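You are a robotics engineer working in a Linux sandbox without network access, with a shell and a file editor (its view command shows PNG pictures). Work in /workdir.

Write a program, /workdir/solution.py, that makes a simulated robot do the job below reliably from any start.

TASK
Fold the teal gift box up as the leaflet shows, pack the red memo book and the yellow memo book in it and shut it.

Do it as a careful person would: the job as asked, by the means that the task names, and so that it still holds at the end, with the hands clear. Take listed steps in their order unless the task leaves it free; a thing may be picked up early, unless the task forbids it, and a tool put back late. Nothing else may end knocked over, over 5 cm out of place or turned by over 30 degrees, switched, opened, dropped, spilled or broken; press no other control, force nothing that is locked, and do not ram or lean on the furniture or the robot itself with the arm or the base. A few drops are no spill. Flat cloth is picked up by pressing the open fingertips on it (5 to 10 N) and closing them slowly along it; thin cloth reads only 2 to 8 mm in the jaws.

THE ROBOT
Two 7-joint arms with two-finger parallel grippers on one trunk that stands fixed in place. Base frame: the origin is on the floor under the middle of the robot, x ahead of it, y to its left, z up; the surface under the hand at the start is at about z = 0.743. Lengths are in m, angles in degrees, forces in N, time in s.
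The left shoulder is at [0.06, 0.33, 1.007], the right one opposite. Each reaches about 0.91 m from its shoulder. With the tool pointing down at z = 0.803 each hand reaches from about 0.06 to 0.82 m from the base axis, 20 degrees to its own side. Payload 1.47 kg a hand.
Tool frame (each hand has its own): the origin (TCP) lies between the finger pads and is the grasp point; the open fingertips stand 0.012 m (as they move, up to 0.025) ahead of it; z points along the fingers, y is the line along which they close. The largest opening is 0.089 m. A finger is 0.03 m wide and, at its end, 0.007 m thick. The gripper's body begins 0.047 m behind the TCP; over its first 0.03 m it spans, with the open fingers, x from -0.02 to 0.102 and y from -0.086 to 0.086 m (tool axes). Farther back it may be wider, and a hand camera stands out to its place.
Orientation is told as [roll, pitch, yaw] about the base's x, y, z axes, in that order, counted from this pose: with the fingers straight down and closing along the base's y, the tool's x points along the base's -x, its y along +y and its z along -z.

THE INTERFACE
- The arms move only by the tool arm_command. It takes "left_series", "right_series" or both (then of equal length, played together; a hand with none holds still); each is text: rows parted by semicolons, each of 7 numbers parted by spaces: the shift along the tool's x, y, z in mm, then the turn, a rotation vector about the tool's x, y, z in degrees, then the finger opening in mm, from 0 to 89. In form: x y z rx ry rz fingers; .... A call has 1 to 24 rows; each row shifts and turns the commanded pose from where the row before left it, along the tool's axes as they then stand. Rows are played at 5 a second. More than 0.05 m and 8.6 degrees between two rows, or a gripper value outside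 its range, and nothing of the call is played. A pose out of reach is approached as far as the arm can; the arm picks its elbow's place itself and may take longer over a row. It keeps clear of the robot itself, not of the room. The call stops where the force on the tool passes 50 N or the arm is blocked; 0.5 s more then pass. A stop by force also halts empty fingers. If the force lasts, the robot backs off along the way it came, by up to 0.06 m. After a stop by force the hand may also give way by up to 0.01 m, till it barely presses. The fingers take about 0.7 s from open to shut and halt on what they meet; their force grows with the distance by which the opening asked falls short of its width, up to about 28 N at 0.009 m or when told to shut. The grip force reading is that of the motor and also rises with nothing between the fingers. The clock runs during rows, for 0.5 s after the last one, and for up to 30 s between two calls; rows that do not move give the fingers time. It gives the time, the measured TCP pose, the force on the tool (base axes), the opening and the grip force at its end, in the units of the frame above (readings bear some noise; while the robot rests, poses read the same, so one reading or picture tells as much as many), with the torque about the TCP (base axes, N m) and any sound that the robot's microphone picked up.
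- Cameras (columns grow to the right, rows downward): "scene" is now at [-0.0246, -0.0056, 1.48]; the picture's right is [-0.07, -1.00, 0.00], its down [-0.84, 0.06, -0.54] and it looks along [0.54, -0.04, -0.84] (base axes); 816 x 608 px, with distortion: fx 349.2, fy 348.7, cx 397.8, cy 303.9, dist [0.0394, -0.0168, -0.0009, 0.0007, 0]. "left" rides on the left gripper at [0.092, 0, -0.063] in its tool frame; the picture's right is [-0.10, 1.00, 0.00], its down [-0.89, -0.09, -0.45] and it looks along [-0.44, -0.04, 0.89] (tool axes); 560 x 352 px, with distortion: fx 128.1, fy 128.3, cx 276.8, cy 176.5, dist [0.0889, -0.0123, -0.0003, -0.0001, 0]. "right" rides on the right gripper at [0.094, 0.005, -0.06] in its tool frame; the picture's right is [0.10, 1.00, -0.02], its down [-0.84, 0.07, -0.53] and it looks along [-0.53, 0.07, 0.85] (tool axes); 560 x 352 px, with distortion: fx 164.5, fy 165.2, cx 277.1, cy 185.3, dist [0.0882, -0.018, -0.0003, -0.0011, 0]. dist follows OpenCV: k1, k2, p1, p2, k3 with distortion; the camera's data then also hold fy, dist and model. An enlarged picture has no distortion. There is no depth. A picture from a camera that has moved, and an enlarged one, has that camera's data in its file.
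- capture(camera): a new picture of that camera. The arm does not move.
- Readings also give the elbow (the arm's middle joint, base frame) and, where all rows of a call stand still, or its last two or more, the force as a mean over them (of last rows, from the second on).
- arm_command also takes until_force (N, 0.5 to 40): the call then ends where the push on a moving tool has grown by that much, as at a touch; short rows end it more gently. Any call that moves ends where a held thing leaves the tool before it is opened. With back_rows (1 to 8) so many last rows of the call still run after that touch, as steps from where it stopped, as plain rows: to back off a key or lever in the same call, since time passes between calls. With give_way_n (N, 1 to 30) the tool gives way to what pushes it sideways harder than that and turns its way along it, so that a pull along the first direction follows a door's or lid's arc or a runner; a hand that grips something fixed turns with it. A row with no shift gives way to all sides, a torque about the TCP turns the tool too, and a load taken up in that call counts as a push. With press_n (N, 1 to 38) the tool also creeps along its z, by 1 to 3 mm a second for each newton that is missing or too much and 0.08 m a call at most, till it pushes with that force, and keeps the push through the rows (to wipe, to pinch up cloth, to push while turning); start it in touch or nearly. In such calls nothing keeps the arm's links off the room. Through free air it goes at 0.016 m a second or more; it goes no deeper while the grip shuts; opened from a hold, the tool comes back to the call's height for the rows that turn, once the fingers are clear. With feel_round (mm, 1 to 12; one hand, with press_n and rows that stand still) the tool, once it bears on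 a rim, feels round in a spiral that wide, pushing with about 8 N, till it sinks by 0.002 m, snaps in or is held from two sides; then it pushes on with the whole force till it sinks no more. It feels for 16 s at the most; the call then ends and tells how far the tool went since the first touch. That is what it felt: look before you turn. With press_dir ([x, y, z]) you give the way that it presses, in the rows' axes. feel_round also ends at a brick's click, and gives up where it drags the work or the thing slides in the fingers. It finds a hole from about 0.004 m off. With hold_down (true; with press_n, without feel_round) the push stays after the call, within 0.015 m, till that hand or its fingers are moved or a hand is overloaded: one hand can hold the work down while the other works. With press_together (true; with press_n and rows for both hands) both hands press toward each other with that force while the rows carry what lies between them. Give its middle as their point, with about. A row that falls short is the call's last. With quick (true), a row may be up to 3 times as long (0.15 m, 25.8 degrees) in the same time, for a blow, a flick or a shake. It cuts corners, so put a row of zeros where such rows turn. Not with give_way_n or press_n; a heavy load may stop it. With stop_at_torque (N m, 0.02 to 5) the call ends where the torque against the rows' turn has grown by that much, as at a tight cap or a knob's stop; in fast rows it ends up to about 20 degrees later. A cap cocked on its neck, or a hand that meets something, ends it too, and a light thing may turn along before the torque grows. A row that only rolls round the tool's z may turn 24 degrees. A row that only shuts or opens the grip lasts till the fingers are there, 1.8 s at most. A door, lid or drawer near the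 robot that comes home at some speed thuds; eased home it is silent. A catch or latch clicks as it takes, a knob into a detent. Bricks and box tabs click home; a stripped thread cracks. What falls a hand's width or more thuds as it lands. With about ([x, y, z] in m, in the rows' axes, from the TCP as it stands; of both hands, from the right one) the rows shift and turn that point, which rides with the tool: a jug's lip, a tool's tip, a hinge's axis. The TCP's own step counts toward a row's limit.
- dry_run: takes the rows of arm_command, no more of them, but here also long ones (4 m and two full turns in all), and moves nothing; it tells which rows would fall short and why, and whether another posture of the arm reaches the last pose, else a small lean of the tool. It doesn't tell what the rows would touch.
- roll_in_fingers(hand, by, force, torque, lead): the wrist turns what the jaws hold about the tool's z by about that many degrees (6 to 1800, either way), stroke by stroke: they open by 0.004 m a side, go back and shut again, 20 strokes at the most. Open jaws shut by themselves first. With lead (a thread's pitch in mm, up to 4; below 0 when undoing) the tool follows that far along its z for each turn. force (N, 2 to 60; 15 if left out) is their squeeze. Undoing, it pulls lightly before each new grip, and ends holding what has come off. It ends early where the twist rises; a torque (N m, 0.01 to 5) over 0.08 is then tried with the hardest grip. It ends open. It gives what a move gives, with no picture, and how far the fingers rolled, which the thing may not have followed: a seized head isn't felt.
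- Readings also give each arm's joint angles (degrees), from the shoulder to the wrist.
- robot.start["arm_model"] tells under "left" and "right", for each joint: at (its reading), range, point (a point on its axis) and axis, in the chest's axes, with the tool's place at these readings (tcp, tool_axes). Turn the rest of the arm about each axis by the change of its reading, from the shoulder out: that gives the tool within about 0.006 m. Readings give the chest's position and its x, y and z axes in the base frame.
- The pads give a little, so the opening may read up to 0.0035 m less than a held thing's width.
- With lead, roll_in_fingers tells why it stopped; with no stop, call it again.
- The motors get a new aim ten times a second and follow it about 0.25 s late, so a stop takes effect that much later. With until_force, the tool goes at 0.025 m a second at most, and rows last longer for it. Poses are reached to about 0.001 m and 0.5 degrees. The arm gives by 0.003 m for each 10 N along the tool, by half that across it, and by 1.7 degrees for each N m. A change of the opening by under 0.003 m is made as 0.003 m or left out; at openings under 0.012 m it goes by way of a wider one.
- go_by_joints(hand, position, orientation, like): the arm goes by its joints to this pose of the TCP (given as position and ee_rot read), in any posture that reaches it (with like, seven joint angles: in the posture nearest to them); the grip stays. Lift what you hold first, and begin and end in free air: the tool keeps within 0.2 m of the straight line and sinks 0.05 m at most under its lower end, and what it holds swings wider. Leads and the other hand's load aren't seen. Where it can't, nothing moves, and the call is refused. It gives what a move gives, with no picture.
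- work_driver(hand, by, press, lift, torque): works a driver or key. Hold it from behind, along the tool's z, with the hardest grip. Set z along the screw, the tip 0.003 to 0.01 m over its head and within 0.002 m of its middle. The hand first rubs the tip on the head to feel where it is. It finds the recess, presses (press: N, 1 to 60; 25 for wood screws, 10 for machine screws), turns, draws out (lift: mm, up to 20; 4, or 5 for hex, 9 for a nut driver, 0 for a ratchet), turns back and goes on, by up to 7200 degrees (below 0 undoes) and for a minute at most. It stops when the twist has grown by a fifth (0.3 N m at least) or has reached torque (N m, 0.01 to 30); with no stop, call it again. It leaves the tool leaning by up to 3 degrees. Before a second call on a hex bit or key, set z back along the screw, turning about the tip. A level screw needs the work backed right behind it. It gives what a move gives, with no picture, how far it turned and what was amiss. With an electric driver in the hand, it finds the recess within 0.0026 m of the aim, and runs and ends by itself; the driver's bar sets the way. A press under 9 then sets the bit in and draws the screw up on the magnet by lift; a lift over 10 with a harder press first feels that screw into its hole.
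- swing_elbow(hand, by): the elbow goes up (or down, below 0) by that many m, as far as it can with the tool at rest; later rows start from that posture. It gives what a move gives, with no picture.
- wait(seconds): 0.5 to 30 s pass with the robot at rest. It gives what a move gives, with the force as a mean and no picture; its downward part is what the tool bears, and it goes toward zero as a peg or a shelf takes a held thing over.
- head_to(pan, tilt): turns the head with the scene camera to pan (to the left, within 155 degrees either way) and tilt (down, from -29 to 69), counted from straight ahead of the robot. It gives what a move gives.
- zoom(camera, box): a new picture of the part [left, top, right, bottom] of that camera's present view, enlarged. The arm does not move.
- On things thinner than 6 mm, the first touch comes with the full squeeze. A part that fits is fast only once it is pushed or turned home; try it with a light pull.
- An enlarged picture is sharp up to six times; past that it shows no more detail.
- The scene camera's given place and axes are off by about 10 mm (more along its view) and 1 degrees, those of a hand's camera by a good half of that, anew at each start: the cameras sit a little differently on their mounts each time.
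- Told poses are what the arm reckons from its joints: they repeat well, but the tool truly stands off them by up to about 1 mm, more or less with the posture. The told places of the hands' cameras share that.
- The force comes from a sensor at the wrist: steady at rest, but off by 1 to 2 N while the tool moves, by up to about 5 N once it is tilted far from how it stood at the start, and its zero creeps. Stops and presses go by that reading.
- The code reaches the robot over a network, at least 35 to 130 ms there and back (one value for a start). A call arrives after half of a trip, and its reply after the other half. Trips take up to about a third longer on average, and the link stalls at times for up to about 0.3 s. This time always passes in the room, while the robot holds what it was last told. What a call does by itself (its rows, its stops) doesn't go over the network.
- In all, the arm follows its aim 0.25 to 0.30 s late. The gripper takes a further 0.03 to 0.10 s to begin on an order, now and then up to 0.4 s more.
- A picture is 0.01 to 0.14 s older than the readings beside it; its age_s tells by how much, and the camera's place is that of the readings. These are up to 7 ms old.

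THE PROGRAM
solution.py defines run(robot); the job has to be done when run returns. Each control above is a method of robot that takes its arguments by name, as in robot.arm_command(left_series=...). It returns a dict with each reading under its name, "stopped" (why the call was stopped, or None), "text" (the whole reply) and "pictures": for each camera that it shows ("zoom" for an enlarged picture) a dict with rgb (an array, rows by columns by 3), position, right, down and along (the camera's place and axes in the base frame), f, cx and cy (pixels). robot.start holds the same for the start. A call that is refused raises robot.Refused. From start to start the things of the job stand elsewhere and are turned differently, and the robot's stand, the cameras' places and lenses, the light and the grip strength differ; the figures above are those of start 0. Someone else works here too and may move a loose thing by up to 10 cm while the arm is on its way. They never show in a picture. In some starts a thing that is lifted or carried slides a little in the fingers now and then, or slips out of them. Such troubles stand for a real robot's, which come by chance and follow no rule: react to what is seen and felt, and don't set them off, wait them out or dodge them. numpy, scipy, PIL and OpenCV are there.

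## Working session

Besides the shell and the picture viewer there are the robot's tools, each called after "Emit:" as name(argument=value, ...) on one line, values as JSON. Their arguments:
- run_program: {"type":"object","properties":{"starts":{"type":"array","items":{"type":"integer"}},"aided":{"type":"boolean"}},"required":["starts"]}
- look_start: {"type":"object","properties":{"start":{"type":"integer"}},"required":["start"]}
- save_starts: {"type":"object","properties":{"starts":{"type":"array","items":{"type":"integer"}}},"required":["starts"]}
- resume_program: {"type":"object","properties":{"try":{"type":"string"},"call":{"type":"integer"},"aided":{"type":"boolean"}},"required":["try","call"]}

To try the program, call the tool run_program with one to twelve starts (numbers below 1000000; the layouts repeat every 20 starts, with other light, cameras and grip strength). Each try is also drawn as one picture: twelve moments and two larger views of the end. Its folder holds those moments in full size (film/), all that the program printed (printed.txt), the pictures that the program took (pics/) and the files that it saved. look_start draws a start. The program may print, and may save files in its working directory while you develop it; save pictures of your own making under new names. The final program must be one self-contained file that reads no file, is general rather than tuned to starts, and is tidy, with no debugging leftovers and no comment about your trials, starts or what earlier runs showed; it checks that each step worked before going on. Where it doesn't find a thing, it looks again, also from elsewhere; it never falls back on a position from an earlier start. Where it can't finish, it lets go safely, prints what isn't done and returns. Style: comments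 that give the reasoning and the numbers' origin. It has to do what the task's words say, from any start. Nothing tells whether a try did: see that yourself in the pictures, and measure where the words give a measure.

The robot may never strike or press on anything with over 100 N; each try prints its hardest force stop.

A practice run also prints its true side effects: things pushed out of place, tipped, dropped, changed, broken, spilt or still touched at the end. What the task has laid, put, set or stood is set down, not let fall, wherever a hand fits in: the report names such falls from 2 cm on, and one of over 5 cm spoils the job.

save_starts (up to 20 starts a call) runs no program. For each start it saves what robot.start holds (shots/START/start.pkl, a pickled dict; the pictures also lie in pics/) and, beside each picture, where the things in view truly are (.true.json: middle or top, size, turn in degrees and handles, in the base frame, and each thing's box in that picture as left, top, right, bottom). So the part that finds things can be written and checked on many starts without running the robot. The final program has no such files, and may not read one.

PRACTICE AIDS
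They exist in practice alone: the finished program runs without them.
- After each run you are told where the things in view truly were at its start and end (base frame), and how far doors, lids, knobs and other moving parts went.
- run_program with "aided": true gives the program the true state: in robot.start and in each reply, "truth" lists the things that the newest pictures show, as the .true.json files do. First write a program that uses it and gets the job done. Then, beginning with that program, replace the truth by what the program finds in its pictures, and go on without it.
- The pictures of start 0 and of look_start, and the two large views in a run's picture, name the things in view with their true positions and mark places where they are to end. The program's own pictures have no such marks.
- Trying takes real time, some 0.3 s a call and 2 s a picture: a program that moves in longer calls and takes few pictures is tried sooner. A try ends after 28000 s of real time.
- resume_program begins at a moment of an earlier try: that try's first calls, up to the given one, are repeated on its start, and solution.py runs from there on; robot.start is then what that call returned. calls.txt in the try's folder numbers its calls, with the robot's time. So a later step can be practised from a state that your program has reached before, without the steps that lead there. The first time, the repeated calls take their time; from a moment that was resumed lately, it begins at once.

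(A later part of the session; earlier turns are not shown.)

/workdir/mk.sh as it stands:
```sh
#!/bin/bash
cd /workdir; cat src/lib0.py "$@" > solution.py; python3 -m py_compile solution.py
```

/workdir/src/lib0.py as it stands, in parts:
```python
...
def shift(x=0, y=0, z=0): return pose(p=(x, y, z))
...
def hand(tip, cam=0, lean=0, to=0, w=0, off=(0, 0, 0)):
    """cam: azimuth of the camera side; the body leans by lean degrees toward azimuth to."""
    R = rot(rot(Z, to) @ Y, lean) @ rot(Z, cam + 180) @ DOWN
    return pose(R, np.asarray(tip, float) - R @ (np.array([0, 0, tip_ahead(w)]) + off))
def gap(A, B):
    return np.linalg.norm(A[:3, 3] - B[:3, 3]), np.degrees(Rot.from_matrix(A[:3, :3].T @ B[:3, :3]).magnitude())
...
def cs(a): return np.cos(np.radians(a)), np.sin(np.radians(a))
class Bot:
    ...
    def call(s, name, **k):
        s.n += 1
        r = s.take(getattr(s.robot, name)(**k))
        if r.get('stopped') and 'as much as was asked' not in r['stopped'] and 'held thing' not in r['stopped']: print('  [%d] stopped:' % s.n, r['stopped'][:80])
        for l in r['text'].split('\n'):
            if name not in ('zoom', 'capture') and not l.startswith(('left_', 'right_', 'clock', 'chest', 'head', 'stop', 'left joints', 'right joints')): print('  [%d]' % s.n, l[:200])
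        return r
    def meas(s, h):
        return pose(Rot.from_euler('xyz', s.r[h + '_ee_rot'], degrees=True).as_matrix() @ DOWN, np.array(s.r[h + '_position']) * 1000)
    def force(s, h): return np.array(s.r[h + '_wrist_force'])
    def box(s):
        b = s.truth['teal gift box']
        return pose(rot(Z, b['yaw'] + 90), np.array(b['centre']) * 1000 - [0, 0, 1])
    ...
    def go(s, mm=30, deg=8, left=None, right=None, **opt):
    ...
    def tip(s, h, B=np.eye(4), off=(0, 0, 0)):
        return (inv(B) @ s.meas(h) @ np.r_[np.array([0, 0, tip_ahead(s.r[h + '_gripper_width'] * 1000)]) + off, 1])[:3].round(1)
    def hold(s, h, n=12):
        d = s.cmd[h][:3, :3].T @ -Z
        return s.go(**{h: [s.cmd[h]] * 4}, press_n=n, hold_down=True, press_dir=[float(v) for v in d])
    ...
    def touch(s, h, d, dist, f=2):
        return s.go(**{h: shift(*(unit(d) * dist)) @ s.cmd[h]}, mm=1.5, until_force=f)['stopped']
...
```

View /workdir/start0/pics/000_scene.png

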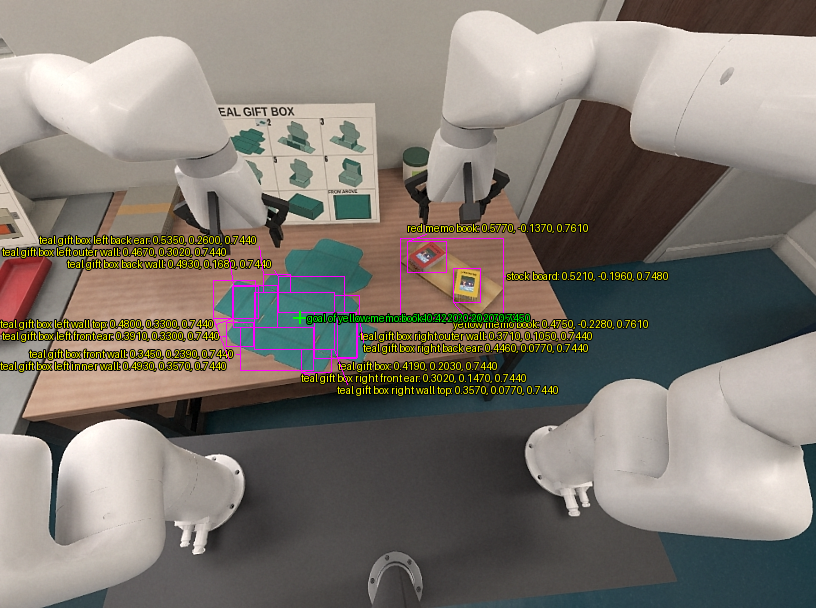

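```bash
cd /workdir && cat > exp/e6.py <<'EOF'
def main(b):
    rng = np.random.default_rng(1)
    B = b.box()
    H = lambda z, u=15, v=0: B @ hand([u, v, z], cam=90, lean=45, to=-90, w=50)
    b.go(right=(H(150), 50), left=(B @ hand([-120, 30, 150]), 0))
    b.go(right=H(22))
    b.touch('right', -Z, 25); b.hold('right', 30)
    ang = lambda: b.truth['teal gift box front wall']['now']
    log = open('log.txt', 'w')
    modes = {'x': dict(cam=0, off=(15, 0, 0), w=0),
             'xl': dict(cam=0, off=(15, 0, 0), w=0, lean=2, to=0),
             'pad': dict(cam=-90, off=(0, 25, 0), w=50, lean=3, to=180)}
    for name, m in modes.items():
        for v in (30, -25):
            B = b.box()
            L = lambda u, z: (B @ hand([u, v, z], **m), m['w'])
            b.go(left=[shift(z=15) @ b.cmd['left'], L(-116, 15), L(-116, 5)])
            b.touch('left', -Z, 15); z0 = b.tip('left', B, m['off'])[2]; print(name, v, 'z0', z0, b.force('left'))
            for k in range(16):
                B = b.box()
                ov = rng.uniform(1, 6); dz = rng.choice([-.7, 0]); rate = rng.choice([.5, 2, 6])
                b.go(left=[L(-115, 4), L(-115, z0 + .3)], mm=4); f0 = b.force('left')
                b.go(left=[L(-112, z0 + dz), L(-110.3 + ov, z0 + dz)], mm=2); f1 = (b.force('left') - f0) @ B[:3, :3]; p1 = b.tip('left', B, m['off'])
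                r = 56.7 - ov
                b.go(left=[L(-53.6 - r * cs(a)[0], z0 + r * cs(a)[1]) for a in (6, 12)], mm=rate); f2 = (b.force('left') - f0) @ B[:3, :3]; p2 = b.tip('left', B, m['off']); a = ang()
                print(name, v, '%.1f %.1f %.1f' % (ov, dz, rate), 'F1 %.1f %.1f' % (f1[0], f1[2]), 'p1 %.1f %.1f' % (p1[0], p1[2] - z0), 'F2 %.1f %.1f' % (f2[0], f2[2]), 'z2 %.1f' % (p2[2] - z0), 'edge %.1f' % (56.7 * cs(a)[1]), file=log, flush=True)
                b.go(left=[L(-110.3 + ov, 4), L(-115, 4)], mm=6)
EOF
./mk.sh exp/e6.py
```

```text
(no output)
```

Emit:
run_program(starts=[12], aided=true)

```text
start 12: the program ran to its end; ended at 694 s after 408 calls; force stops 0; side effects: gift box is still touched; picture: runs/016_start12/film.png
truly, at the start (base frame, m): teal gift box middle [0.437, 0.099, 0.736], turned -86.0 degrees; red memo book middle [0.435, -0.299, 0.753], turned -137.0 degrees; teal gift box inside top [0.441, 0.099, 0.737], turned -86.0 degrees; yellow memo book middle [0.467, -0.211, 0.753], turned -166.0 degrees; stock board middle [0.452, -0.254, 0.74], turned -19.0 degrees; teal gift box left outer wall middle [0.428, 0.208, 0.736], turned to -0.0 degrees (shut 90.0, open 0.0); teal gift box left wall top middle [0.426, 0.239, 0.736], turned to 0.0 degrees (shut 90.0, open 0.0); teal gift box left back ear middle [0.509, 0.206, 0.736], turned to 0.0 degrees (shut 90.0, open 0.0); teal gift box left front ear middle [0.349, 0.194, 0.736], turned to -0.0 degrees (shut 90.0, open 0.0); teal gift box back wall middle [0.518, 0.105, 0.736], turned to -0.0 degrees (shut 90.0, open 0.0); teal gift box front wall middle [0.355, 0.093, 0.736], turned to 0.0 degrees (shut 90.0, open 0.0); teal gift box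 left inner wall middle [0.424, 0.269, 0.736], turned to 0.0 degrees (shut 90.0, open 0.0); teal gift box left lid wing middle [0.594, 0.204, 0.736], turned to 0.0 degrees (shut 90.0, open 0.0); teal gift box right outer wall middle [0.445, -0.01, 0.736], turned to -0.0 degrees (shut 90.0, open 0.0); teal gift box lid middle [0.599, 0.111, 0.736], turned to -0.0 degrees (shut 90.0, open 0.0); teal gift box right back ear middle [0.524, 0.003, 0.736], turned to 0.0 degrees (shut 90.0, open 0.0)
truly, at the end (base frame, m): teal gift box middle [0.448, 0.103, 0.736], turned -89.0 degrees; red memo book middle [0.435, -0.299, 0.753], turned -137.0 degrees; teal gift box inside top [0.452, 0.103, 0.737], turned -89.0 degrees; yellow memo book middle [0.467, -0.211, 0.753], turned -166.0 degrees; teal gift box front wall middle [0.367, 0.102, 0.737], turned to 1.1 degrees (shut 90.0, open 0.0); teal gift box back wall middle [0.53, 0.104, 0.736], turned to 0.0 degrees (shut 90.0, open 0.0); teal gift box right front ear middle [0.369, 0.001, 0.737], turned to 0.0 degrees (shut 90.0, open 0.0); teal gift box right outer wall middle [0.45, -0.006, 0.736], turned to 0.0 degrees (shut 90.0, open 0.0); teal gift box right back ear middle [0.53, 0.002, 0.736], turned to 0.1 degrees (shut 90.0, open 0.0); teal gift box left outer wall middle [0.447, 0.213, 0.736], turned to 0.0 degrees (shut 90.0, open 0.0); teal gift box right wall top middle [0.45, -0.037, 0.736], turned to 0.0 degrees (shut 90.0, open 0.0); teal gift box left front ear middle [0.367, 0.204, 0.737], turned to 0.0 degrees (shut 90.0, open 0.0); teal gift box left back ear middle [0.528, 0.206, 0.736], turned to 0.0 degrees (shut 90.0, open 0.0); teal gift box lid middle [0.611, 0.105, 0.736], turned to -0.0 degrees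 (shut 90.0, open 0.0); teal gift box right inner wall middle [0.45, -0.067, 0.736], turned to -0.0 degrees (shut 90.0, open 0.0); teal gift box left wall top middle [0.447, 0.244, 0.736], turned to -0.0 degrees (shut 90.0, open 0.0)
truly, parts that move: teal gift box left outer wall turns from 90 (shut) to 0 (open) degrees: -0 at the start, -0 to -0 on the way, 0 at the end; teal gift box left wall top turns from 90 (shut) to 0 (open) degrees: 0 at the start, 0 to 0 on the way, -0 at the end; teal gift box left back ear turns from 90 (shut) to 0 (open) degrees: 0 at the start, 0 to 0 on the way, 0 at the end; teal gift box left front ear turns from 90 (shut) to 0 (open) degrees: -0 at the start, -0 to -0 on the way, 0 at the end; teal gift box back wall turns from 90 (shut) to 0 (open) degrees: -0 at the start, -0 to -0 on the way, 0 at the end; teal gift box front wall turns from 90 (shut) to 0 (open) degrees: 0 at the start, 0 to 11.4 on the way, 1.1 at the end; teal gift box left inner wall turns from 90 (shut) to 0 (open) degrees: 0 at the start, 0 to 0 on the way, 0 at the end; teal gift box left lid wing turns from 90 (shut) to 0 (open) degrees: 0 at the start, 0 to 0 on the way, 0 at the end
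x 30 z0 -0.0 [-0.3 -0.4  0.2]
x -25 z0 0.2 [-0.5 -0.1  0.2]
xl 30 z0 -0.0 [-0.3 -0.2  0.3]
  [202] left off by 7.7 mm 0.1 deg [-0.1 -0.4  0.3]
  [205] left off by 7.4 mm 0.1 deg [-0.2 -0.3  0.1]
  [206] left off by 7.1 mm 0.2 deg [-0.1 -0.3  0.1]
xl -25 z0 0.3 [-0.3 -0.3  0.2]
pad 30 z0 0.5 [-0.4  0.3  0.7]
pad -25 z0 0.2 [-0.2 -0.1  0.6]
  [362] left off by 7.7 mm 1.6 deg [-12.6   4.3  15.8]
  [366] left off by 8.8 mm 1.8 deg [-15.3   2.5  17. ]
  [370] left off by 8.2 mm 1.7 deg [-14.7   3.5  16.2]
  [374] left off by 7.3 mm 1.5 deg [-13.3   3.4  15.8]
  [378] left off by 7.0 mm 1.6 deg [-11.8   4.9  17.1]
  [382] left off by 8.7 mm 1.8 deg [-17.2   2.7  18.4]
  [386] left off by 7.7 mm 1.6 deg [-15.3   3.8  16.3]
  [390] left off by 7.4 mm 1.5 deg [-12.5   4.2  16. ]
  [394] left off by 7.0 mm 1.4 deg [-11.7   4.7  15.2]
  [398] left off by 9.4 mm 1.9 deg [-16.4   3.   18.2]
  [402] left off by 9.2 mm 1.7 deg [-16.1   2.5  15. ]
  [406] left off by 8.2 mm 1.5 deg [-14.6   1.9  12.7]
  [408] left off by 7.6 mm 0.8 deg [3.  5.  4.1]
```

```bash
cd /workdir && d=$(ls -d runs/* | sort -t/ -k2 -n | tail -1); sort -k1,1 -k2,2n -k3,3n $(find $d -name log.txt)
```

```text
pad -25 1.1 -0.7 2.0 F1 -7.6 6.0 p1 -111.0 5.1 F2 1.0 -10.2 z2 11.3 edge 1.1
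pad -25 1.1 0.0 0.5 F1 -6.4 3.7 p1 -111.2 5.8 F2 2.2 -11.2 z2 12.5 edge 1.1
pad -25 2.0 -0.7 6.0 F1 -8.3 5.9 p1 -110.9 5.3 F2 0.8 -9.2 z2 11.9 edge 1.1
pad -25 2.0 -0.7 6.0 F1 -8.6 5.8 p1 -110.8 5.4 F2 0.3 -8.2 z2 12.1 edge 1.1
pad -25 2.9 0.0 2.0 F1 -9.6 6.0 p1 -110.7 5.4 F2 -1.5 -8.9 z2 10.6 edge 1.1
pad -25 3.0 0.0 6.0 F1 -6.2 3.7 p1 -109.8 3.9 F2 0.7 -6.9 z2 12.0 edge 1.1
pad -25 3.0 0.0 6.0 F1 -8.1 3.0 p1 -111.2 0.4 F2 -2.9 0.1 z2 9.7 edge 0.1
pad -25 3.6 0.0 0.5 F1 -6.5 -2.0 p1 -111.0 0.2 F2 0.1 -9.5 z2 10.4 edge 1.1
pad -25 4.1 0.0 6.0 F1 -8.3 3.1 p1 -111.3 0.3 F2 -1.8 -0.7 z2 9.2 edge 0.8
pad -25 4.2 0.0 2.0 F1 -10.8 6.0 p1 -110.2 5.7 F2 -2.0 -8.4 z2 11.1 edge 1.1
pad -25 4.7 0.0 2.0 F1 -11.3 6.8 p1 -109.7 5.1 F2 -2.4 -7.9 z2 10.6 edge 1.1
pad -25 4.8 0.0 2.0 F1 -11.0 6.6 p1 -109.9 6.0 F2 -2.2 -9.0 z2 11.0 edge 1.1
pad -25 5.0 0.0 2.0 F1 -11.2 6.8 p1 -108.8 6.2 F2 -0.5 -7.0 z2 12.7 edge 1.1
pad -25 5.2 -0.7 2.0 F1 -12.6 8.1 p1 -108.5 6.5 F2 -1.8 -6.2 z2 12.5 edge 1.1
pad -25 5.9 0.0 0.5 F1 -12.3 7.0 p1 -109.3 5.5 F2 -3.8 -8.8 z2 10.0 edge 1.1
pad -25 6.0 -0.7 0.5 F1 -12.5 7.6 p1 -107.6 6.7 F2 -2.9 -9.2 z2 11.7 edge 1.1
pad 30 1.4 -0.7 2.0 F1 -2.4 3.6 p1 -109.7 0.0 F2 -0.3 -0.2 z2 11.5 edge 0.0
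pad 30 1.6 0.0 6.0 F1 -1.0 1.1 p1 -109.9 0.8 F2 -0.0 0.0 z2 12.5 edge 0.0
pad 30 1.9 0.0 2.0 F1 -0.2 0.2 p1 -109.6 1.9 F2 -0.1 -0.2 z2 12.9 edge 0.0
pad 30 2.1 -0.7 0.5 F1 -3.9 6.4 p1 -108.7 1.3 F2 -0.4 -0.2 z2 12.0 edge 0.0
pad 30 2.2 -0.7 6.0 F1 -0.8 2.4 p1 -108.9 1.4 F2 -0.2 -0.2 z2 13.1 edge 0.0
pad 30 2.4 -0.7 0.5 F1 -3.9 7.4 p1 -108.5 1.2 F2 0.2 -0.3 z2 12.2 edge 0.0
pad 30 2.5 0.0 6.0 F1 -0.4 0.8 p1 -108.6 1.6 F2 -0.1 0.1 z2 12.5 edge -0.0
pad 30 2.5 0.0 6.0 F1 -2.3 3.5 p1 -108.6 1.6 F2 -0.3 -0.3 z2 11.9 edge 0.0
pad 30 2.6 0.0 2.0 F1 -2.7 4.6 p1 -108.4 1.4 F2 -0.1 0.1 z2 11.8 edge 0.0
pad 30 3.5 -0.7 6.0 F1 -3.7 6.3 p1 -108.3 1.4 F2 -0.2 0.0 z2 11.5 edge -0.0
pad 30 3.6 0.0 0.5 F1 -1.9 3.2 p1 -107.1 1.9 F2 0.1 -0.2 z2 12.3 edge 0.0
pad 30 4.0 -0.7 6.0 F1 -2.9 5.1 p1 -107.1 1.6 F2 -0.1 -0.2 z2 11.2 edge -0.0
pad 30 4.4 -0.7 2.0 F1 -3.8 6.0 p1 -107.4 1.5 F2 -0.1 -0.2 z2 10.6 edge 0.0
pad 30 5.0 0.0 6.0 F1 -2.0 3.1 p1 -106.1 1.8 F2 -0.3 -0.1 z2 11.5 edge -0.0
pad 30 5.8 -0.7 2.0 F1 -1.6 2.5 p1 -106.1 1.9 F2 0.1 0.0 z2 12.2 edge 0.0
pad 30 5.9 0.0 6.0 F1 -3.3 5.2 p1 -105.1 1.8 F2 -0.3 -0.2 z2 10.7 edge -0.0
x -25 1.2 0.0 2.0 F1 -2.3 0.5 p1 -110.6 0.0 F2 0.1 -0.1 z2 11.8 edge 0.1
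x -25 1.7 0.0 6.0 F1 -2.8 0.2 p1 -110.3 1.2 F2 -0.1 0.1 z2 13.1 edge 0.4
x -25 2.0 -0.7 0.5 F1 -4.7 0.0 p1 -111.1 0.5 F2 -0.2 -0.3 z2 13.2 edge 0.2
x -25 2.0 0.0 6.0 F1 -0.1 -0.1 p1 -108.3 2.3 F2 -0.4 0.2 z2 13.5 edge 0.1
x -25 2.4 0.0 0.5 F1 -6.3 0.2 p1 -111.0 0.7 F2 0.0 0.3 z2 14.8 edge 0.6
x -25 3.3 -0.7 0.5 F1 -8.5 6.9 p1 -110.6 -0.2 F2 -6.3 -0.5 z2 8.8 edge 9.2
x -25 3.6 0.0 6.0 F1 -6.7 1.0 p1 -110.2 -0.2 F2 0.1 0.2 z2 12.9 edge 0.4
x -25 4.0 0.0 0.5 F1 -7.8 3.4 p1 -110.3 -0.1 F2 -6.4 -1.0 z2 10.0 edge 11.2
x -25 4.1 -0.7 6.0 F1 -10.4 7.1 p1 -110.6 -0.3 F2 -7.6 -0.1 z2 8.5 edge 8.7
x -25 4.1 0.0 6.0 F1 -8.0 3.0 p1 -110.5 -0.2 F2 -6.9 -0.6 z2 9.2 edge 10.2
x -25 4.2 -0.7 6.0 F1 -0.0 0.0 p1 -105.7 2.9 F2 0.2 -0.2 z2 14.7 edge 0.5
x -25 4.2 0.0 6.0 F1 -8.9 4.8 p1 -110.4 -0.3 F2 -6.3 -0.9 z2 8.9 edge 9.7
x -25 4.4 0.0 6.0 F1 -7.9 0.3 p1 -110.4 -0.1 F2 0.3 0.0 z2 13.1 edge 0.1
x -25 5.2 0.0 2.0 F1 -8.0 0.7 p1 -110.2 0.0 F2 -0.2 0.0 z2 12.6 edge 0.0
x -25 5.3 0.0 6.0 F1 -0.2 -0.2 p1 -105.0 3.2 F2 -0.2 -0.2 z2 13.3 edge 0.2
x -25 5.4 -0.7 2.0 F1 -12.1 3.4 p1 -111.3 -0.1 F2 -11.5 0.6 z2 10.6 edge 10.7
x 30 1.7 -0.7 2.0 F1 -4.4 0.9 p1 -110.7 0.3 F2 -0.2 -0.3 z2 13.1 edge 1.1
x 30 1.7 0.0 6.0 F1 -4.5 1.2 p1 -110.0 0.0 F2 -0.3 -0.5 z2 11.8 edge 0.3
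x 30 1.8 -0.7 6.0 F1 0.1 0.1 p1 -108.3 3.3 F2 0.0 0.0 z2 15.9 edge 0.0
x 30 2.0 0.0 0.5 F1 -4.9 0.3 p1 -110.3 0.8 F2 0.1 -0.3 z2 13.9 edge 1.1
x 30 2.5 -0.7 2.0 F1 -4.9 0.3 p1 -110.1 -0.1 F2 -0.2 -0.4 z2 12.9 edge 0.0
x 30 2.6 -0.7 6.0 F1 -7.0 2.4 p1 -110.4 0.0 F2 -6.2 -0.1 z2 10.8 edge 10.6
x 30 2.6 0.0 2.0 F1 -7.5 3.0 p1 -110.9 -0.1 F2 -6.0 -0.3 z2 9.9 edge 9.7
x 30 3.4 -0.7 6.0 F1 -0.2 0.3 p1 -106.2 2.1 F2 -0.1 -0.2 z2 14.3 edge 0.0
x 30 3.6 -0.7 0.5 F1 -0.3 0.0 p1 -106.0 3.4 F2 -0.4 -0.1 z2 16.3 edge 0.0
x 30 3.6 0.0 6.0 F1 -8.3 4.1 p1 -110.3 0.1 F2 0.0 -0.2 z2 11.4 edge 0.6
x 30 3.7 -0.7 0.5 F1 -10.4 4.7 p1 -110.8 -0.2 F2 -6.1 -0.9 z2 9.6 edge 10.1
x 30 3.7 0.0 0.5 F1 -0.4 -0.1 p1 -106.3 3.4 F2 -0.4 -0.2 z2 14.8 edge 0.0
x 30 4.8 -0.7 0.5 F1 -10.8 2.2 p1 -110.2 0.2 F2 -0.1 -0.4 z2 13.3 edge 0.0
x 30 4.8 0.0 2.0 F1 -9.3 1.7 p1 -109.8 0.0 F2 0.0 -0.1 z2 12.2 edge 0.4
x 30 5.1 -0.7 2.0 F1 -10.0 4.1 p1 -108.9 0.0 F2 -7.6 -0.7 z2 9.0 edge 8.8
x 30 5.8 -0.7 6.0 F1 -0.2 -0.1 p1 -103.4 2.4 F2 -0.6 -0.4 z2 13.2 edge 0.0
xl -25 1.5 -0.7 0.5 F1 -0.1 0.1 p1 -108.0 4.0 F2 0.2 0.0 z2 15.7 edge 0.2
xl -25 1.5 -0.7 2.0 F1 -8.4 5.8 p1 -111.3 -0.5 F2 -0.3 -0.1 z2 11.4 edge 0.6
xl -25 2.3 -0.7 0.5 F1 -5.7 0.5 p1 -111.0 0.1 F2 -0.1 -0.3 z2 14.6 edge 0.3
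xl -25 2.3 0.0 6.0 F1 0.1 -0.1 p1 -106.3 3.5 F2 0.2 -0.1 z2 14.8 edge 0.3
xl -25 2.9 -0.7 2.0 F1 -0.6 0.0 p1 -106.0 2.8 F2 -0.5 -0.3 z2 15.4 edge 0.2
xl -25 2.9 -0.7 6.0 F1 -9.9 7.0 p1 -111.5 -0.3 F2 -6.4 -0.1 z2 9.5 edge 10.1
xl -25 3.2 0.0 2.0 F1 -0.2 0.0 p1 -106.3 4.2 F2 -0.1 -0.2 z2 15.5 edge 0.2
xl -25 3.7 0.0 0.5 F1 -7.8 1.6 p1 -111.3 -0.4 F2 -8.7 -0.4 z2 9.8 edge 9.9
xl -25 3.9 -0.7 6.0 F1 -0.1 -0.3 p1 -104.9 3.9 F2 -0.1 -0.3 z2 15.4 edge 0.2
xl -25 4.3 -0.7 2.0 F1 -11.1 4.9 p1 -111.4 -0.3 F2 -9.3 -0.2 z2 9.2 edge 9.8
xl -25 4.3 0.0 2.0 F1 0.0 0.4 p1 -104.2 4.3 F2 -0.2 0.3 z2 15.5 edge 0.2
xl -25 4.5 0.0 0.5 F1 -0.2 -0.3 p1 -104.7 3.2 F2 0.1 -0.2 z2 14.2 edge 0.2
xl -25 4.6 0.0 2.0 F1 0.1 -0.3 p1 -103.9 4.2 F2 0.0 -0.1 z2 15.1 edge 0.2
xl -25 5.1 -0.7 2.0 F1 -12.7 7.1 p1 -111.4 -0.2 F2 -10.1 0.4 z2 8.4 edge 9.1
xl -25 5.3 -0.7 2.0 F1 -12.5 6.8 p1 -111.1 -0.3 F2 -9.8 0.1 z2 8.4 edge 9.3
xl -25 6.0 -0.7 0.5 F1 -11.7 2.9 p1 -111.0 -0.2 F2 -12.7 0.1 z2 10.3 edge 10.6
xl 30 1.8 -0.7 2.0 F1 -5.2 1.9 p1 -110.8 0.0 F2 -4.8 -1.1 z2 9.9 edge 10.0
xl 30 2.1 0.0 2.0 F1 -7.1 4.1 p1 -111.3 0.2 F2 -6.7 0.0 z2 9.2 edge 9.9
xl 30 2.3 0.0 2.0 F1 0.0 0.0 p1 -105.6 6.4 F2 0.2 -0.2 z2 18.0 edge 0.1
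xl 30 2.9 0.0 0.5 F1 -0.5 -0.4 p1 -105.8 4.5 F2 -0.4 -0.6 z2 16.1 edge 0.1
xl 30 3.0 0.0 0.5 F1 -0.2 0.1 p1 -105.0 5.1 F2 -0.2 -0.1 z2 17.6 edge 0.1
xl 30 3.9 0.0 0.5 F1 -8.4 2.5 p1 -110.3 -0.1 F2 -7.8 -0.4 z2 10.4 edge 10.2
xl 30 4.3 -0.7 0.5 F1 -8.2 1.8 p1 -110.1 0.1 F2 -0.2 -0.2 z2 13.3 edge 0.0
xl 30 4.4 -0.7 6.0 F1 -8.2 2.1 p1 -110.0 0.1 F2 -8.7 0.2 z2 10.5 edge 10.2
xl 30 4.5 0.0 0.5 F1 -0.1 0.2 p1 -103.3 6.0 F2 0.1 0.4 z2 16.4 edge 0.1
xl 30 4.8 0.0 0.5 F1 0.0 0.1 p1 -104.4 2.8 F2 0.2 0.1 z2 13.7 edge 0.0
xl 30 5.0 0.0 6.0 F1 -13.7 8.7 p1 -111.3 0.1 F2 -8.0 -0.3 z2 9.0 edge 9.4
xl 30 5.1 -0.7 0.5 F1 -11.5 1.1 p1 -110.7 0.4 F2 -0.4 0.0 z2 14.8 edge 0.1
xl 30 5.1 -0.7 6.0 F1 -10.2 3.4 p1 -110.0 0.3 F2 -8.6 -0.2 z2 10.4 edge 10.2
xl 30 5.2 -0.7 0.5 F1 -9.1 0.0 p1 -109.9 0.5 F2 0.0 0.0 z2 14.7 edge 0.8
xl 30 5.2 0.0 0.5 F1 -11.2 6.1 p1 -110.4 0.0 F2 -8.9 0.0 z2 8.7 edge 8.7
xl 30 5.5 0.0 2.0 F1 -12.3 4.0 p1 -110.5 0.2 F2 -9.5 -0.1 z2 9.2 edge 9.6
```

```bash
cd /workdir && d=$(ls -d runs/* | sort -t/ -k2 -n | tail -1); head -48 $(find $d -name log.txt) | cut -d' ' -f1,3-; sed -n 8,22p $d/calls.txt | cut -c1-260
```

```text
x 3.6 0.0 6.0 F1 -8.3 4.1 p1 -110.3 0.1 F2 0.0 -0.2 z2 11.4 edge 0.6
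x 1.7 0.0 6.0 F1 -4.5 1.2 p1 -110.0 0.0 F2 -0.3 -0.5 z2 11.8 edge 0.3
x 2.6 0.0 2.0 F1 -7.5 3.0 p1 -110.9 -0.1 F2 -6.0 -0.3 z2 9.9 edge 9.7
x 5.1 -0.7 2.0 F1 -10.0 4.1 p1 -108.9 0.0 F2 -7.6 -0.7 z2 9.0 edge 8.8
x 3.7 -0.7 0.5 F1 -10.4 4.7 p1 -110.8 -0.2 F2 -6.1 -0.9 z2 9.6 edge 10.1
x 4.8 0.0 2.0 F1 -9.3 1.7 p1 -109.8 0.0 F2 0.0 -0.1 z2 12.2 edge 0.4
x 2.6 -0.7 6.0 F1 -7.0 2.4 p1 -110.4 0.0 F2 -6.2 -0.1 z2 10.8 edge 10.6
x 2.5 -0.7 2.0 F1 -4.9 0.3 p1 -110.1 -0.1 F2 -0.2 -0.4 z2 12.9 edge 0.0
x 1.7 -0.7 2.0 F1 -4.4 0.9 p1 -110.7 0.3 F2 -0.2 -0.3 z2 13.1 edge 1.1
x 2.0 0.0 0.5 F1 -4.9 0.3 p1 -110.3 0.8 F2 0.1 -0.3 z2 13.9 edge 1.1
x 4.8 -0.7 0.5 F1 -10.8 2.2 p1 -110.2 0.2 F2 -0.1 -0.4 z2 13.3 edge 0.0
x 3.4 -0.7 6.0 F1 -0.2 0.3 p1 -106.2 2.1 F2 -0.1 -0.2 z2 14.3 edge 0.0
x 5.8 -0.7 6.0 F1 -0.2 -0.1 p1 -103.4 2.4 F2 -0.6 -0.4 z2 13.2 edge 0.0
x 3.7 0.0 0.5 F1 -0.4 -0.1 p1 -106.3 3.4 F2 -0.4 -0.2 z2 14.8 edge 0.0
x 1.8 -0.7 6.0 F1 0.1 0.1 p1 -108.3 3.3 F2 0.0 0.0 z2 15.9 edge 0.0
x 3.6 -0.7 0.5 F1 -0.3 0.0 p1 -106.0 3.4 F2 -0.4 -0.1 z2 16.3 edge 0.0
x 4.1 -0.7 6.0 F1 -10.4 7.1 p1 -110.6 -0.3 F2 -7.6 -0.1 z2 8.5 edge 8.7
x 4.1 0.0 6.0 F1 -8.0 3.0 p1 -110.5 -0.2 F2 -6.9 -0.6 z2 9.2 edge 10.2
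x 1.2 0.0 2.0 F1 -2.3 0.5 p1 -110.6 0.0 F2 0.1 -0.1 z2 11.8 edge 0.1
x 3.3 -0.7 0.5 F1 -8.5 6.9 p1 -110.6 -0.2 F2 -6.3 -0.5 z2 8.8 edge 9.2
x 4.2 0.0 6.0 F1 -8.9 4.8 p1 -110.4 -0.3 F2 -6.3 -0.9 z2 8.9 edge 9.7
x 4.0 0.0 0.5 F1 -7.8 3.4 p1 -110.3 -0.1 F2 -6.4 -1.0 z2 10.0 edge 11.2
x 5.2 0.0 2.0 F1 -8.0 0.7 p1 -110.2 0.0 F2 -0.2 0.0 z2 12.6 edge 0.0
x 3.6 0.0 6.0 F1 -6.7 1.0 p1 -110.2 -0.2 F2 0.1 0.2 z2 12.9 edge 0.4
x 1.7 0.0 6.0 F1 -2.8 0.2 p1 -110.3 1.2 F2 -0.1 0.1 z2 13.1 edge 0.4
x 4.4 0.0 6.0 F1 -7.9 0.3 p1 -110.4 -0.1 F2 0.3 0.0 z2 13.1 edge 0.1
x 2.0 0.0 6.0 F1 -0.1 -0.1 p1 -108.3 2.3 F2 -0.4 0.2 z2 13.5 edge 0.1
x 2.0 -0.7 0.5 F1 -4.7 0.0 p1 -111.1 0.5 F2 -0.2 -0.3 z2 13.2 edge 0.2
x 5.3 0.0 6.0 F1 -0.2 -0.2 p1 -105.0 3.2 F2 -0.2 -0.2 z2 13.3 edge 0.2
x 5.4 -0.7 2.0 F1 -12.1 3.4 p1 -111.3 -0.1 F2 -11.5 0.6 z2 10.6 edge 10.7
x 2.4 0.0 0.5 F1 -6.3 0.2 p1 -111.0 0.7 F2 0.0 0.3 z2 14.8 edge 0.6
x 4.2 -0.7 6.0 F1 -0.0 0.0 p1 -105.7 2.9 F2 0.2 -0.2 z2 14.7 edge 0.5
xl 5.2 0.0 0.5 F1 -11.2 6.1 p1 -110.4 0.0 F2 -8.9 0.0 z2 8.7 edge 8.7
xl 2.1 0.0 2.0 F1 -7.1 4.1 p1 -111.3 0.2 F2 -6.7 0.0 z2 9.2 edge 9.9
xl 5.0 0.0 6.0 F1 -13.7 8.7 p1 -111.3 0.1 F2 -8.0 -0.3 z2 9.0 edge 9.4
xl 1.8 -0.7 2.0 F1 -5.2 1.9 p1 -110.8 0.0 F2 -4.8 -1.1 z2 9.9 edge 10.0
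xl 5.5 0.0 2.0 F1 -12.3 4.0 p1 -110.5 0.2 F2 -9.5 -0.1 z2 9.2 edge 9.6
xl 3.9 0.0 0.5 F1 -8.4 2.5 p1 -110.3 -0.1 F2 -7.8 -0.4 z2 10.4 edge 10.2
xl 4.4 -0.7 6.0 F1 -8.2 2.1 p1 -110.0 0.1 F2 -8.7 0.2 z2 10.5 edge 10.2
xl 5.1 -0.7 6.0 F1 -10.2 3.4 p1 -110.0 0.3 F2 -8.6 -0.2 z2 10.4 edge 10.2
xl 4.3 -0.7 0.5 F1 -8.2 1.8 p1 -110.1 0.1 F2 -0.2 -0.2 z2 13.3 edge 0.0
xl 4.8 0.0 0.5 F1 0.0 0.1 p1 -104.4 2.8 F2 0.2 0.1 z2 13.7 edge 0.0
xl 5.2 -0.7 0.5 F1 -9.1 0.0 p1 -109.9 0.5 F2 0.0 0.0 z2 14.7 edge 0.8
xl 5.1 -0.7 0.5 F1 -11.5 1.1 p1 -110.7 0.4 F2 -0.4 0.0 z2 14.8 edge 0.1
xl 2.9 0.0 0.5 F1 -0.5 -0.4 p1 -105.8 4.5 F2 -0.4 -0.6 z2 16.1 edge 0.1
xl 4.5 0.0 0.5 F1 -0.1 0.2 p1 -103.3 6.0 F2 0.1 0.4 z2 16.4 edge 0.1
xl 3.0 0.0 0.5 F1 -0.2 0.1 p1 -105.0 5.1 F2 -0.2 -0.1 z2 17.6 edge 0.1
xl 2.3 0.0 2.0 F1 0.0 0.0 p1 -105.6 6.4 F2 0.2 -0.2 z2 18.0 edge 0.1
8 17.3 s arm_command
9 18.3 s arm_command
10 19.7 s arm_command
11 20.8 s arm_command
12 22.2 s arm_command
13 23.2 s arm_command
14 24.6 s arm_command
15 25.6 s arm_command
16 27.2 s arm_command
17 29.1 s arm_command
18 30.4 s arm_command
19 31.5 s arm_command
20 33.3 s arm_command
21 35.3 s arm_command
22 36.7 s arm_command
```

```bash
cd /workdir && cat > exp/e7.py <<'EOF'
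def main(b):
    np.set_printoptions(precision=2, suppress=True)
    rng = np.random.default_rng(1)
    B = b.box(); h = 'left'
    b.go(left=[(B @ hand([-125, 30, 150]), 0), B @ hand([-125, 30, 40])])
    def mv(d, n=1):
        d = b.meas(h)[:3, :3].T @ np.array(d, float) / n
        b.call('arm_command', left_series='; '.join(['%.3f %.3f %.3f 0 0 0 0' % tuple(d)] * n))
    P = lambda: b.meas(h)[:3, 3]
    c = P()
    for k in range(12):
        d = np.array([5, 0, 8]) * (1 if k % 2 else -1); p = P(); mv(d, 1 if k % 2 else 5); c = c + d
        p1 = P(); e = (P() - c, P() - p - d)
        if k > 5: b.call('wait', seconds=1)
        print(k, *e, P() - p1)
    b.cmd[h] = b.meas(h); b.go(left=B @ hand([-125, 30, 5])); b.touch(h, -Z, 15); z0 = P()[2]
    for dep in (.3, .6, 1, 2, 4):
        mv([0, 0, z0 + 3 - P()[2]]); mv([0, 0, z0 - dep - P()[2]], 3); out = [(P()[2] - z0, b.force(h)[2])]
        for k in range(3): mv([0, 0, 0]); out.append((P()[2] - z0, b.force(h)[2]))
        mv([0, 0, 10], 4); out.append((P()[2] - z0, b.force(h)[2]))
        print(dep, np.array(out).ravel())
EOF
./mk.sh exp/e7.py
```

```text
(no output)
```

Emit:
run_program(starts=[12], aided=true)

```text
start 12: the program ran to its end; ended at 63 s after 52 calls; force stops 0; side effects: none; picture: runs/017_start12/film.png
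truly, at the start (base frame, m): teal gift box middle [0.437, 0.099, 0.736], turned -86.0 degrees; red memo book middle [0.435, -0.299, 0.753], turned -137.0 degrees; teal gift box inside top [0.441, 0.099, 0.737], turned -86.0 degrees; yellow memo book middle [0.467, -0.211, 0.753], turned -166.0 degrees; stock board middle [0.452, -0.254, 0.74], turned -19.0 degrees; teal gift box left outer wall middle [0.428, 0.208, 0.736], turned to -0.0 degrees (shut 90.0, open 0.0); teal gift box left wall top middle [0.426, 0.239, 0.736], turned to 0.0 degrees (shut 90.0, open 0.0); teal gift box left back ear middle [0.509, 0.206, 0.736], turned to 0.0 degrees (shut 90.0, open 0.0); teal gift box left front ear middle [0.349, 0.194, 0.736], turned to -0.0 degrees (shut 90.0, open 0.0); teal gift box back wall middle [0.518, 0.105, 0.736], turned to -0.0 degrees (shut 90.0, open 0.0); teal gift box front wall middle [0.355, 0.093, 0.736], turned to 0.0 degrees (shut 90.0, open 0.0); teal gift box left inner wall middle [0.424, 0.269, 0.736], turned to 0.0 degrees (shut 90.0, open 0.0); teal gift box left lid wing middle [0.594, 0.204, 0.736], turned to 0.0 degrees (shut 90.0, open 0.0); teal gift box right outer wall middle [0.445, -0.01, 0.736], turned to -0.0 degrees (shut 90.0, open 0.0); teal gift box lid middle [0.599, 0.111, 0.736], turned to -0.0 degrees (shut 90.0, open 0.0); teal gift box right back ear middle [0.524, 0.003, 0.736], turned to 0.0 degrees (shut 90.0, open 0.0)
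truly, at the end (base frame, m): teal gift box middle [0.437, 0.099, 0.736], turned -86.0 degrees; red memo book middle [0.435, -0.299, 0.753], turned -137.0 degrees; teal gift box inside top [0.441, 0.099, 0.737], turned -86.0 degrees; yellow memo book middle [0.467, -0.211, 0.753], turned -166.0 degrees; teal gift box front wall middle [0.355, 0.093, 0.736], turned to -0.1 degrees (shut 90.0, open 0.0); teal gift box left front ear middle [0.349, 0.194, 0.736], turned to 0.0 degrees (shut 90.0, open 0.0); teal gift box right front ear middle [0.364, -0.009, 0.736], turned to -0.0 degrees (shut 90.0, open 0.0); teal gift box left outer wall middle [0.429, 0.208, 0.736], turned to 0.0 degrees (shut 90.0, open 0.0); teal gift box left wall top middle [0.426, 0.238, 0.736], turned to -0.0 degrees (shut 90.0, open 0.0); teal gift box left inner wall middle [0.424, 0.269, 0.736], turned to -0.0 degrees (shut 90.0, open 0.0); teal gift box right outer wall middle [0.445, -0.011, 0.736], turned to -0.0 degrees (shut 90.0, open 0.0); teal gift box back wall middle [0.519, 0.105, 0.736], turned to 0.0 degrees (shut 90.0, open 0.0); teal gift box right wall top middle [0.447, -0.041, 0.736], turned to -0.0 degrees (shut 90.0, open 0.0); teal gift box left back ear middle [0.509, 0.206, 0.736], turned to 0.0 degrees (shut 90.0, open 0.0); teal gift box right inner wall middle [0.449, -0.072, 0.736], turned to -0.0 degrees (shut 90.0, open 0.0); teal gift box right back ear middle [0.524, 0.003, 0.736], turned to 0.0 degrees (shut 90.0, open 0.0)
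truly, parts that move: teal gift box left outer wall turns from 90 (shut) to 0 (open) degrees: -0 at the start, -0 to -0 on the way, 0 at the end; teal gift box left wall top turns from 90 (shut) to 0 (open) degrees: 0 at the start, 0 to 0 on the way, -0 at the end; teal gift box left back ear turns from 90 (shut) to 0 (open) degrees: 0 at the start, 0 to 0 on the way, 0 at the end; teal gift box left front ear turns from 90 (shut) to 0 (open) degrees: -0 at the start, -0 to -0 on the way, 0 at the end; teal gift box back wall turns from 90 (shut) to 0 (open) degrees: -0 at the start, -0 to -0 on the way, 0 at the end; teal gift box front wall turns from 90 (shut) to 0 (open) degrees: 0 at the start, -0.1 to 0 on the way, -0.1 at the end; teal gift box left inner wall turns from 90 (shut) to 0 (open) degrees: 0 at the start, 0 to 0 on the way, -0 at the end; teal gift box left lid wing turns from 90 (shut) to 0 (open) degrees: 0 at the start, 0 to 0 on the way, 0 at the end
0 [0.1 0.1 0.2] [0.1 0.1 0.2] [0. 0. 0.]
1 [0.5 0.2 0.7] [0.4 0.1 0.5] [0. 0. 0.]
2 [-0.6  0.3 -0.1] [-1.1  0.1 -0.8] [0. 0. 0.]
3 [0.2 1.1 0.4] [0.8 0.8 0.5] [0. 0. 0.]
4 [-0.3  0.8  0.2] [-0.5 -0.3 -0.2] [0. 0. 0.]
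5 [0.3 1.3 0.7] [0.6 0.5 0.5] [0. 0. 0.]
6 [-0.2  1.  -0.3] [-0.5 -0.3 -1. ] [ 0.2 -0.1  0.1]
7 [-0.2  1.1  0.4] [-0.2  0.2  0.6] [ 0.  -0.2 -0.1]
8 [0.2 0.8 0. ] [ 0.4 -0.1 -0.3] [0.2 0.2 0. ]
9 [ 0.3  1.2 -0.2] [-0.1  0.2 -0.2] [-0.1 -0.5  1. ]
10 [-0.2  0.9 -0.1] [-0.4  0.2 -0.9] [0.3 0.  0.2]
11 [0.1 0.7 0.3] [ 0.  -0.2  0.2] [-0.1 -0.1 -0.1]
0.3 [-0.1  0.6 -0.1  0.5 -0.1  0.5 -0.1  0.6  9.7  0.1]
0.6 [ 0.   1.4  0.   1.6  0.   1.6  0.   1.6  9.5 -0.2]
1 [0.1 2.4 0.1 2.5 0.1 2.4 0.1 2.3 9.3 0. ]
2 [-0.4  4.5 -0.4  4.6 -0.4  4.3 -0.4  4.6  7.6 -0.5]
4 [-0.4 10.2 -0.4 10.2 -0.4 10.3 -0.4 10.2  5.5 -0.2]
```

```bash
cd /workdir && cat > exp/e7.py <<'EOF'
def main(b):
    np.set_printoptions(precision=1, suppress=True)
    B = b.box(); h = 'left'
    L = lambda u, z: (B @ hand([u, 30, z + 10]), 0)
    b.go(left=[L(-125, 150), L(-115, 4)])
    def loop(n):
        for k in range(n):
            out = []
            for way, mm in (([L(-115, 0)], 4), ([L(-112, 0), L(-106, 0)], 2), ([L(-106, 5.5), L(-105, 11)], 2), ([L(-106, 4), L(-115, 4)], 6)):
                b.go(left=way, mm=mm); out.append((b.meas(h) - b.cmd[h])[:3, 3])
            if k % 3 == 0: print(k, *out, '%.2f' % gap(b.meas(h), b.cmd[h])[1])
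    loop(13)
    H = lambda z, u=15, v=0: B @ hand([u, v, z], cam=90, lean=45, to=-90, w=50)
    b.go(right=(H(150), 50)); b.go(right=H(22))
    b.touch('right', -Z, 25); b.hold('right', 30)
    loop(13)
    b.touch(h, -Z, 25); b.go(left=L(-115, 4))
    loop(13)
EOF
./mk.sh exp/e7.py
```

```text
(no output)
```

Emit:
run_program(starts=[12], aided=true)

```text
start 12: the program ran to its end; ended at 238 s after 164 calls; force stops 0; side effects: gift box is still touched; picture: runs/018_start12/film.png
truly, at the start (base frame, m): teal gift box middle [0.437, 0.099, 0.736], turned -86.0 degrees; red memo book middle [0.435, -0.299, 0.753], turned -137.0 degrees; teal gift box inside top [0.441, 0.099, 0.737], turned -86.0 degrees; yellow memo book middle [0.467, -0.211, 0.753], turned -166.0 degrees; stock board middle [0.452, -0.254, 0.74], turned -19.0 degrees; teal gift box left outer wall middle [0.428, 0.208, 0.736], turned to -0.0 degrees (shut 90.0, open 0.0); teal gift box left wall top middle [0.426, 0.239, 0.736], turned to 0.0 degrees (shut 90.0, open 0.0); teal gift box left back ear middle [0.509, 0.206, 0.736], turned to 0.0 degrees (shut 90.0, open 0.0); teal gift box left front ear middle [0.349, 0.194, 0.736], turned to -0.0 degrees (shut 90.0, open 0.0); teal gift box back wall middle [0.518, 0.105, 0.736], turned to -0.0 degrees (shut 90.0, open 0.0); teal gift box front wall middle [0.355, 0.093, 0.736], turned to 0.0 degrees (shut 90.0, open 0.0); teal gift box left inner wall middle [0.424, 0.269, 0.736], turned to 0.0 degrees (shut 90.0, open 0.0); teal gift box left lid wing middle [0.594, 0.204, 0.736], turned to 0.0 degrees (shut 90.0, open 0.0); teal gift box right outer wall middle [0.445, -0.01, 0.736], turned to -0.0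 degrees (shut 90.0, open 0.0); teal gift box lid middle [0.599, 0.111, 0.736], turned to -0.0 degrees (shut 90.0, open 0.0); teal gift box right back ear middle [0.524, 0.003, 0.736], turned to 0.0 degrees (shut 90.0, open 0.0)
truly, at the end (base frame, m): teal gift box middle [0.438, 0.101, 0.736], turned -86.0 degrees; red memo book middle [0.435, -0.299, 0.753], turned -137.0 degrees; teal gift box inside top [0.442, 0.101, 0.737], turned -86.0 degrees; yellow memo book middle [0.467, -0.211, 0.753], turned -166.0 degrees; teal gift box front wall middle [0.356, 0.095, 0.736], turned to 0.0 degrees (shut 90.0, open 0.0); teal gift box back wall middle [0.52, 0.107, 0.736], turned to 0.0 degrees (shut 90.0, open 0.0); teal gift box left front ear middle [0.35, 0.197, 0.736], turned to 0.0 degrees (shut 90.0, open 0.0); teal gift box right outer wall middle [0.446, -0.008, 0.736], turned to 0.0 degrees (shut 90.0, open 0.0); teal gift box right back ear middle [0.526, 0.006, 0.736], turned to 0.0 degrees (shut 90.0, open 0.0); teal gift box right wall top middle [0.448, -0.039, 0.736], turned to -0.0 degrees (shut 90.0, open 0.0); teal gift box left outer wall middle [0.429, 0.21, 0.736], turned to 0.0 degrees (shut 90.0, open 0.0); teal gift box right front ear middle [0.365, -0.007, 0.736], turned to 0.0 degrees (shut 90.0, open 0.0); teal gift box left back ear middle [0.51, 0.209, 0.736], turned to 0.0 degrees (shut 90.0, open 0.0); teal gift box lid middle [0.6, 0.113, 0.736], turned to -0.0 degrees (shut 90.0, open 0.0); teal gift box right inner wall middle [0.451, -0.069, 0.736], turned to -0.0 degrees (shut 90.0, open 0.0); teal gift box left wall top middle [0.427, 0.241, 0.736], turned to -0.0 degrees (shut 90.0, open 0.0)
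truly, parts that move: teal gift box left outer wall turns from 90 (shut) to 0 (open) degrees: -0 at the start, -0 to -0 on the way, 0 at the end; teal gift box left wall top turns from 90 (shut) to 0 (open) degrees: 0 at the start, 0 to 0 on the way, -0 at the end; teal gift box left back ear turns from 90 (shut) to 0 (open) degrees: 0 at the start, 0 to 0 on the way, 0 at the end; teal gift box left front ear turns from 90 (shut) to 0 (open) degrees: -0 at the start, -0 to -0 on the way, 0 at the end; teal gift box back wall turns from 90 (shut) to 0 (open) degrees: -0 at the start, -0 to -0 on the way, 0 at the end; teal gift box front wall turns from 90 (shut) to 0 (open) degrees: 0 at the start, 0 to 0 on the way, 0 at the end; teal gift box left inner wall turns from 90 (shut) to 0 (open) degrees: 0 at the start, 0 to 0 on the way, 0 at the end; teal gift box left lid wing turns from 90 (shut) to 0 (open) degrees: 0 at the start, 0 to 0 on the way, 0 at the end
0 [-0.2 -0.5 -1. ] [-0.1 -0.3 -0.8] [-0.6 -0.3 -1.2] [-0.3 -0.4 -1.5] 0.22
3 [-0.5  0.1 -1.4] [-0.7 -0.2 -1.1] [-0.7 -0.1 -1.6] [-0.9 -0.  -2. ] 0.22
6 [-1.  -0.5 -2.2] [-0.4  0.4 -1.9] [-0.8 -0.1 -1.9] [-1.  -0.2 -2.3] 0.22
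9 [-1.4  0.1 -2.9] [-1.  -0.2 -2.7] [-1.1 -0.1 -2.4] [-1.5 -0.4 -2.1] 0.20
12 [-1.6 -0.  -3. ] [-1.3 -0.2 -3.1] [-1.1 -0.  -3.4] [-1.3  0.2 -2.9] 0.22
0 [-2.  -0.3 -3. ] [-0.9 -0.3 -2.8] [-2.1 -0.5 -3.2] [-1.3 -0.4 -2.4] 0.20
3 [-2.2  0.2 -3.4] [-1.2 -0.  -3.2] [-2.1  0.1 -3.4] [-2.1 -0.4 -3.5] 0.22
6 [-2.6  0.1 -4.2] [-2.   0.3 -4.1] [-2.   0.1 -4.4] [-1.9 -0.4 -4.2] 0.22
9 [-2.4  0.5 -5. ] [-2.1  0.3 -5.2] [-2.3 -0.1 -4.7] [-2.8 -0.1 -4.6] 0.22
12 [-3.  -0.1 -5.4] [-2.9 -0.3 -5.8] [-2.8 -0.1 -5. ] [-3.   0.1 -5.7] 0.20
0 [ 0.6 -0.6  0.1] [ 0.7 -0.1  0.3] [ 0.2  0.2 -0.2] [ 0.4 -0.3 -0.7] 0.22
3 [-0.1 -0.5 -1.1] [ 0.3 -0.7 -0.3] [ 0.  -0.3 -1.6] [ 0.2 -0.6 -1.4] 0.22
6 [-0.4 -0.6 -1.9] [-0.5  0.2 -1.1] [-0.4 -0.1 -1.4] [-0.1 -0.4 -1.7] 0.22
9 [-0.5 -0.4 -1.6] [-0.2 -0.6 -2.2] [-0.8 -0.6 -2. ] [-0.5  0.1 -2.2] 0.22
12 [-1.  -0.6 -2.5] [-1.  -0.7 -2.6] [-1.3 -0.6 -2.7] [-0.5 -0.6 -2.8] 0.22
```

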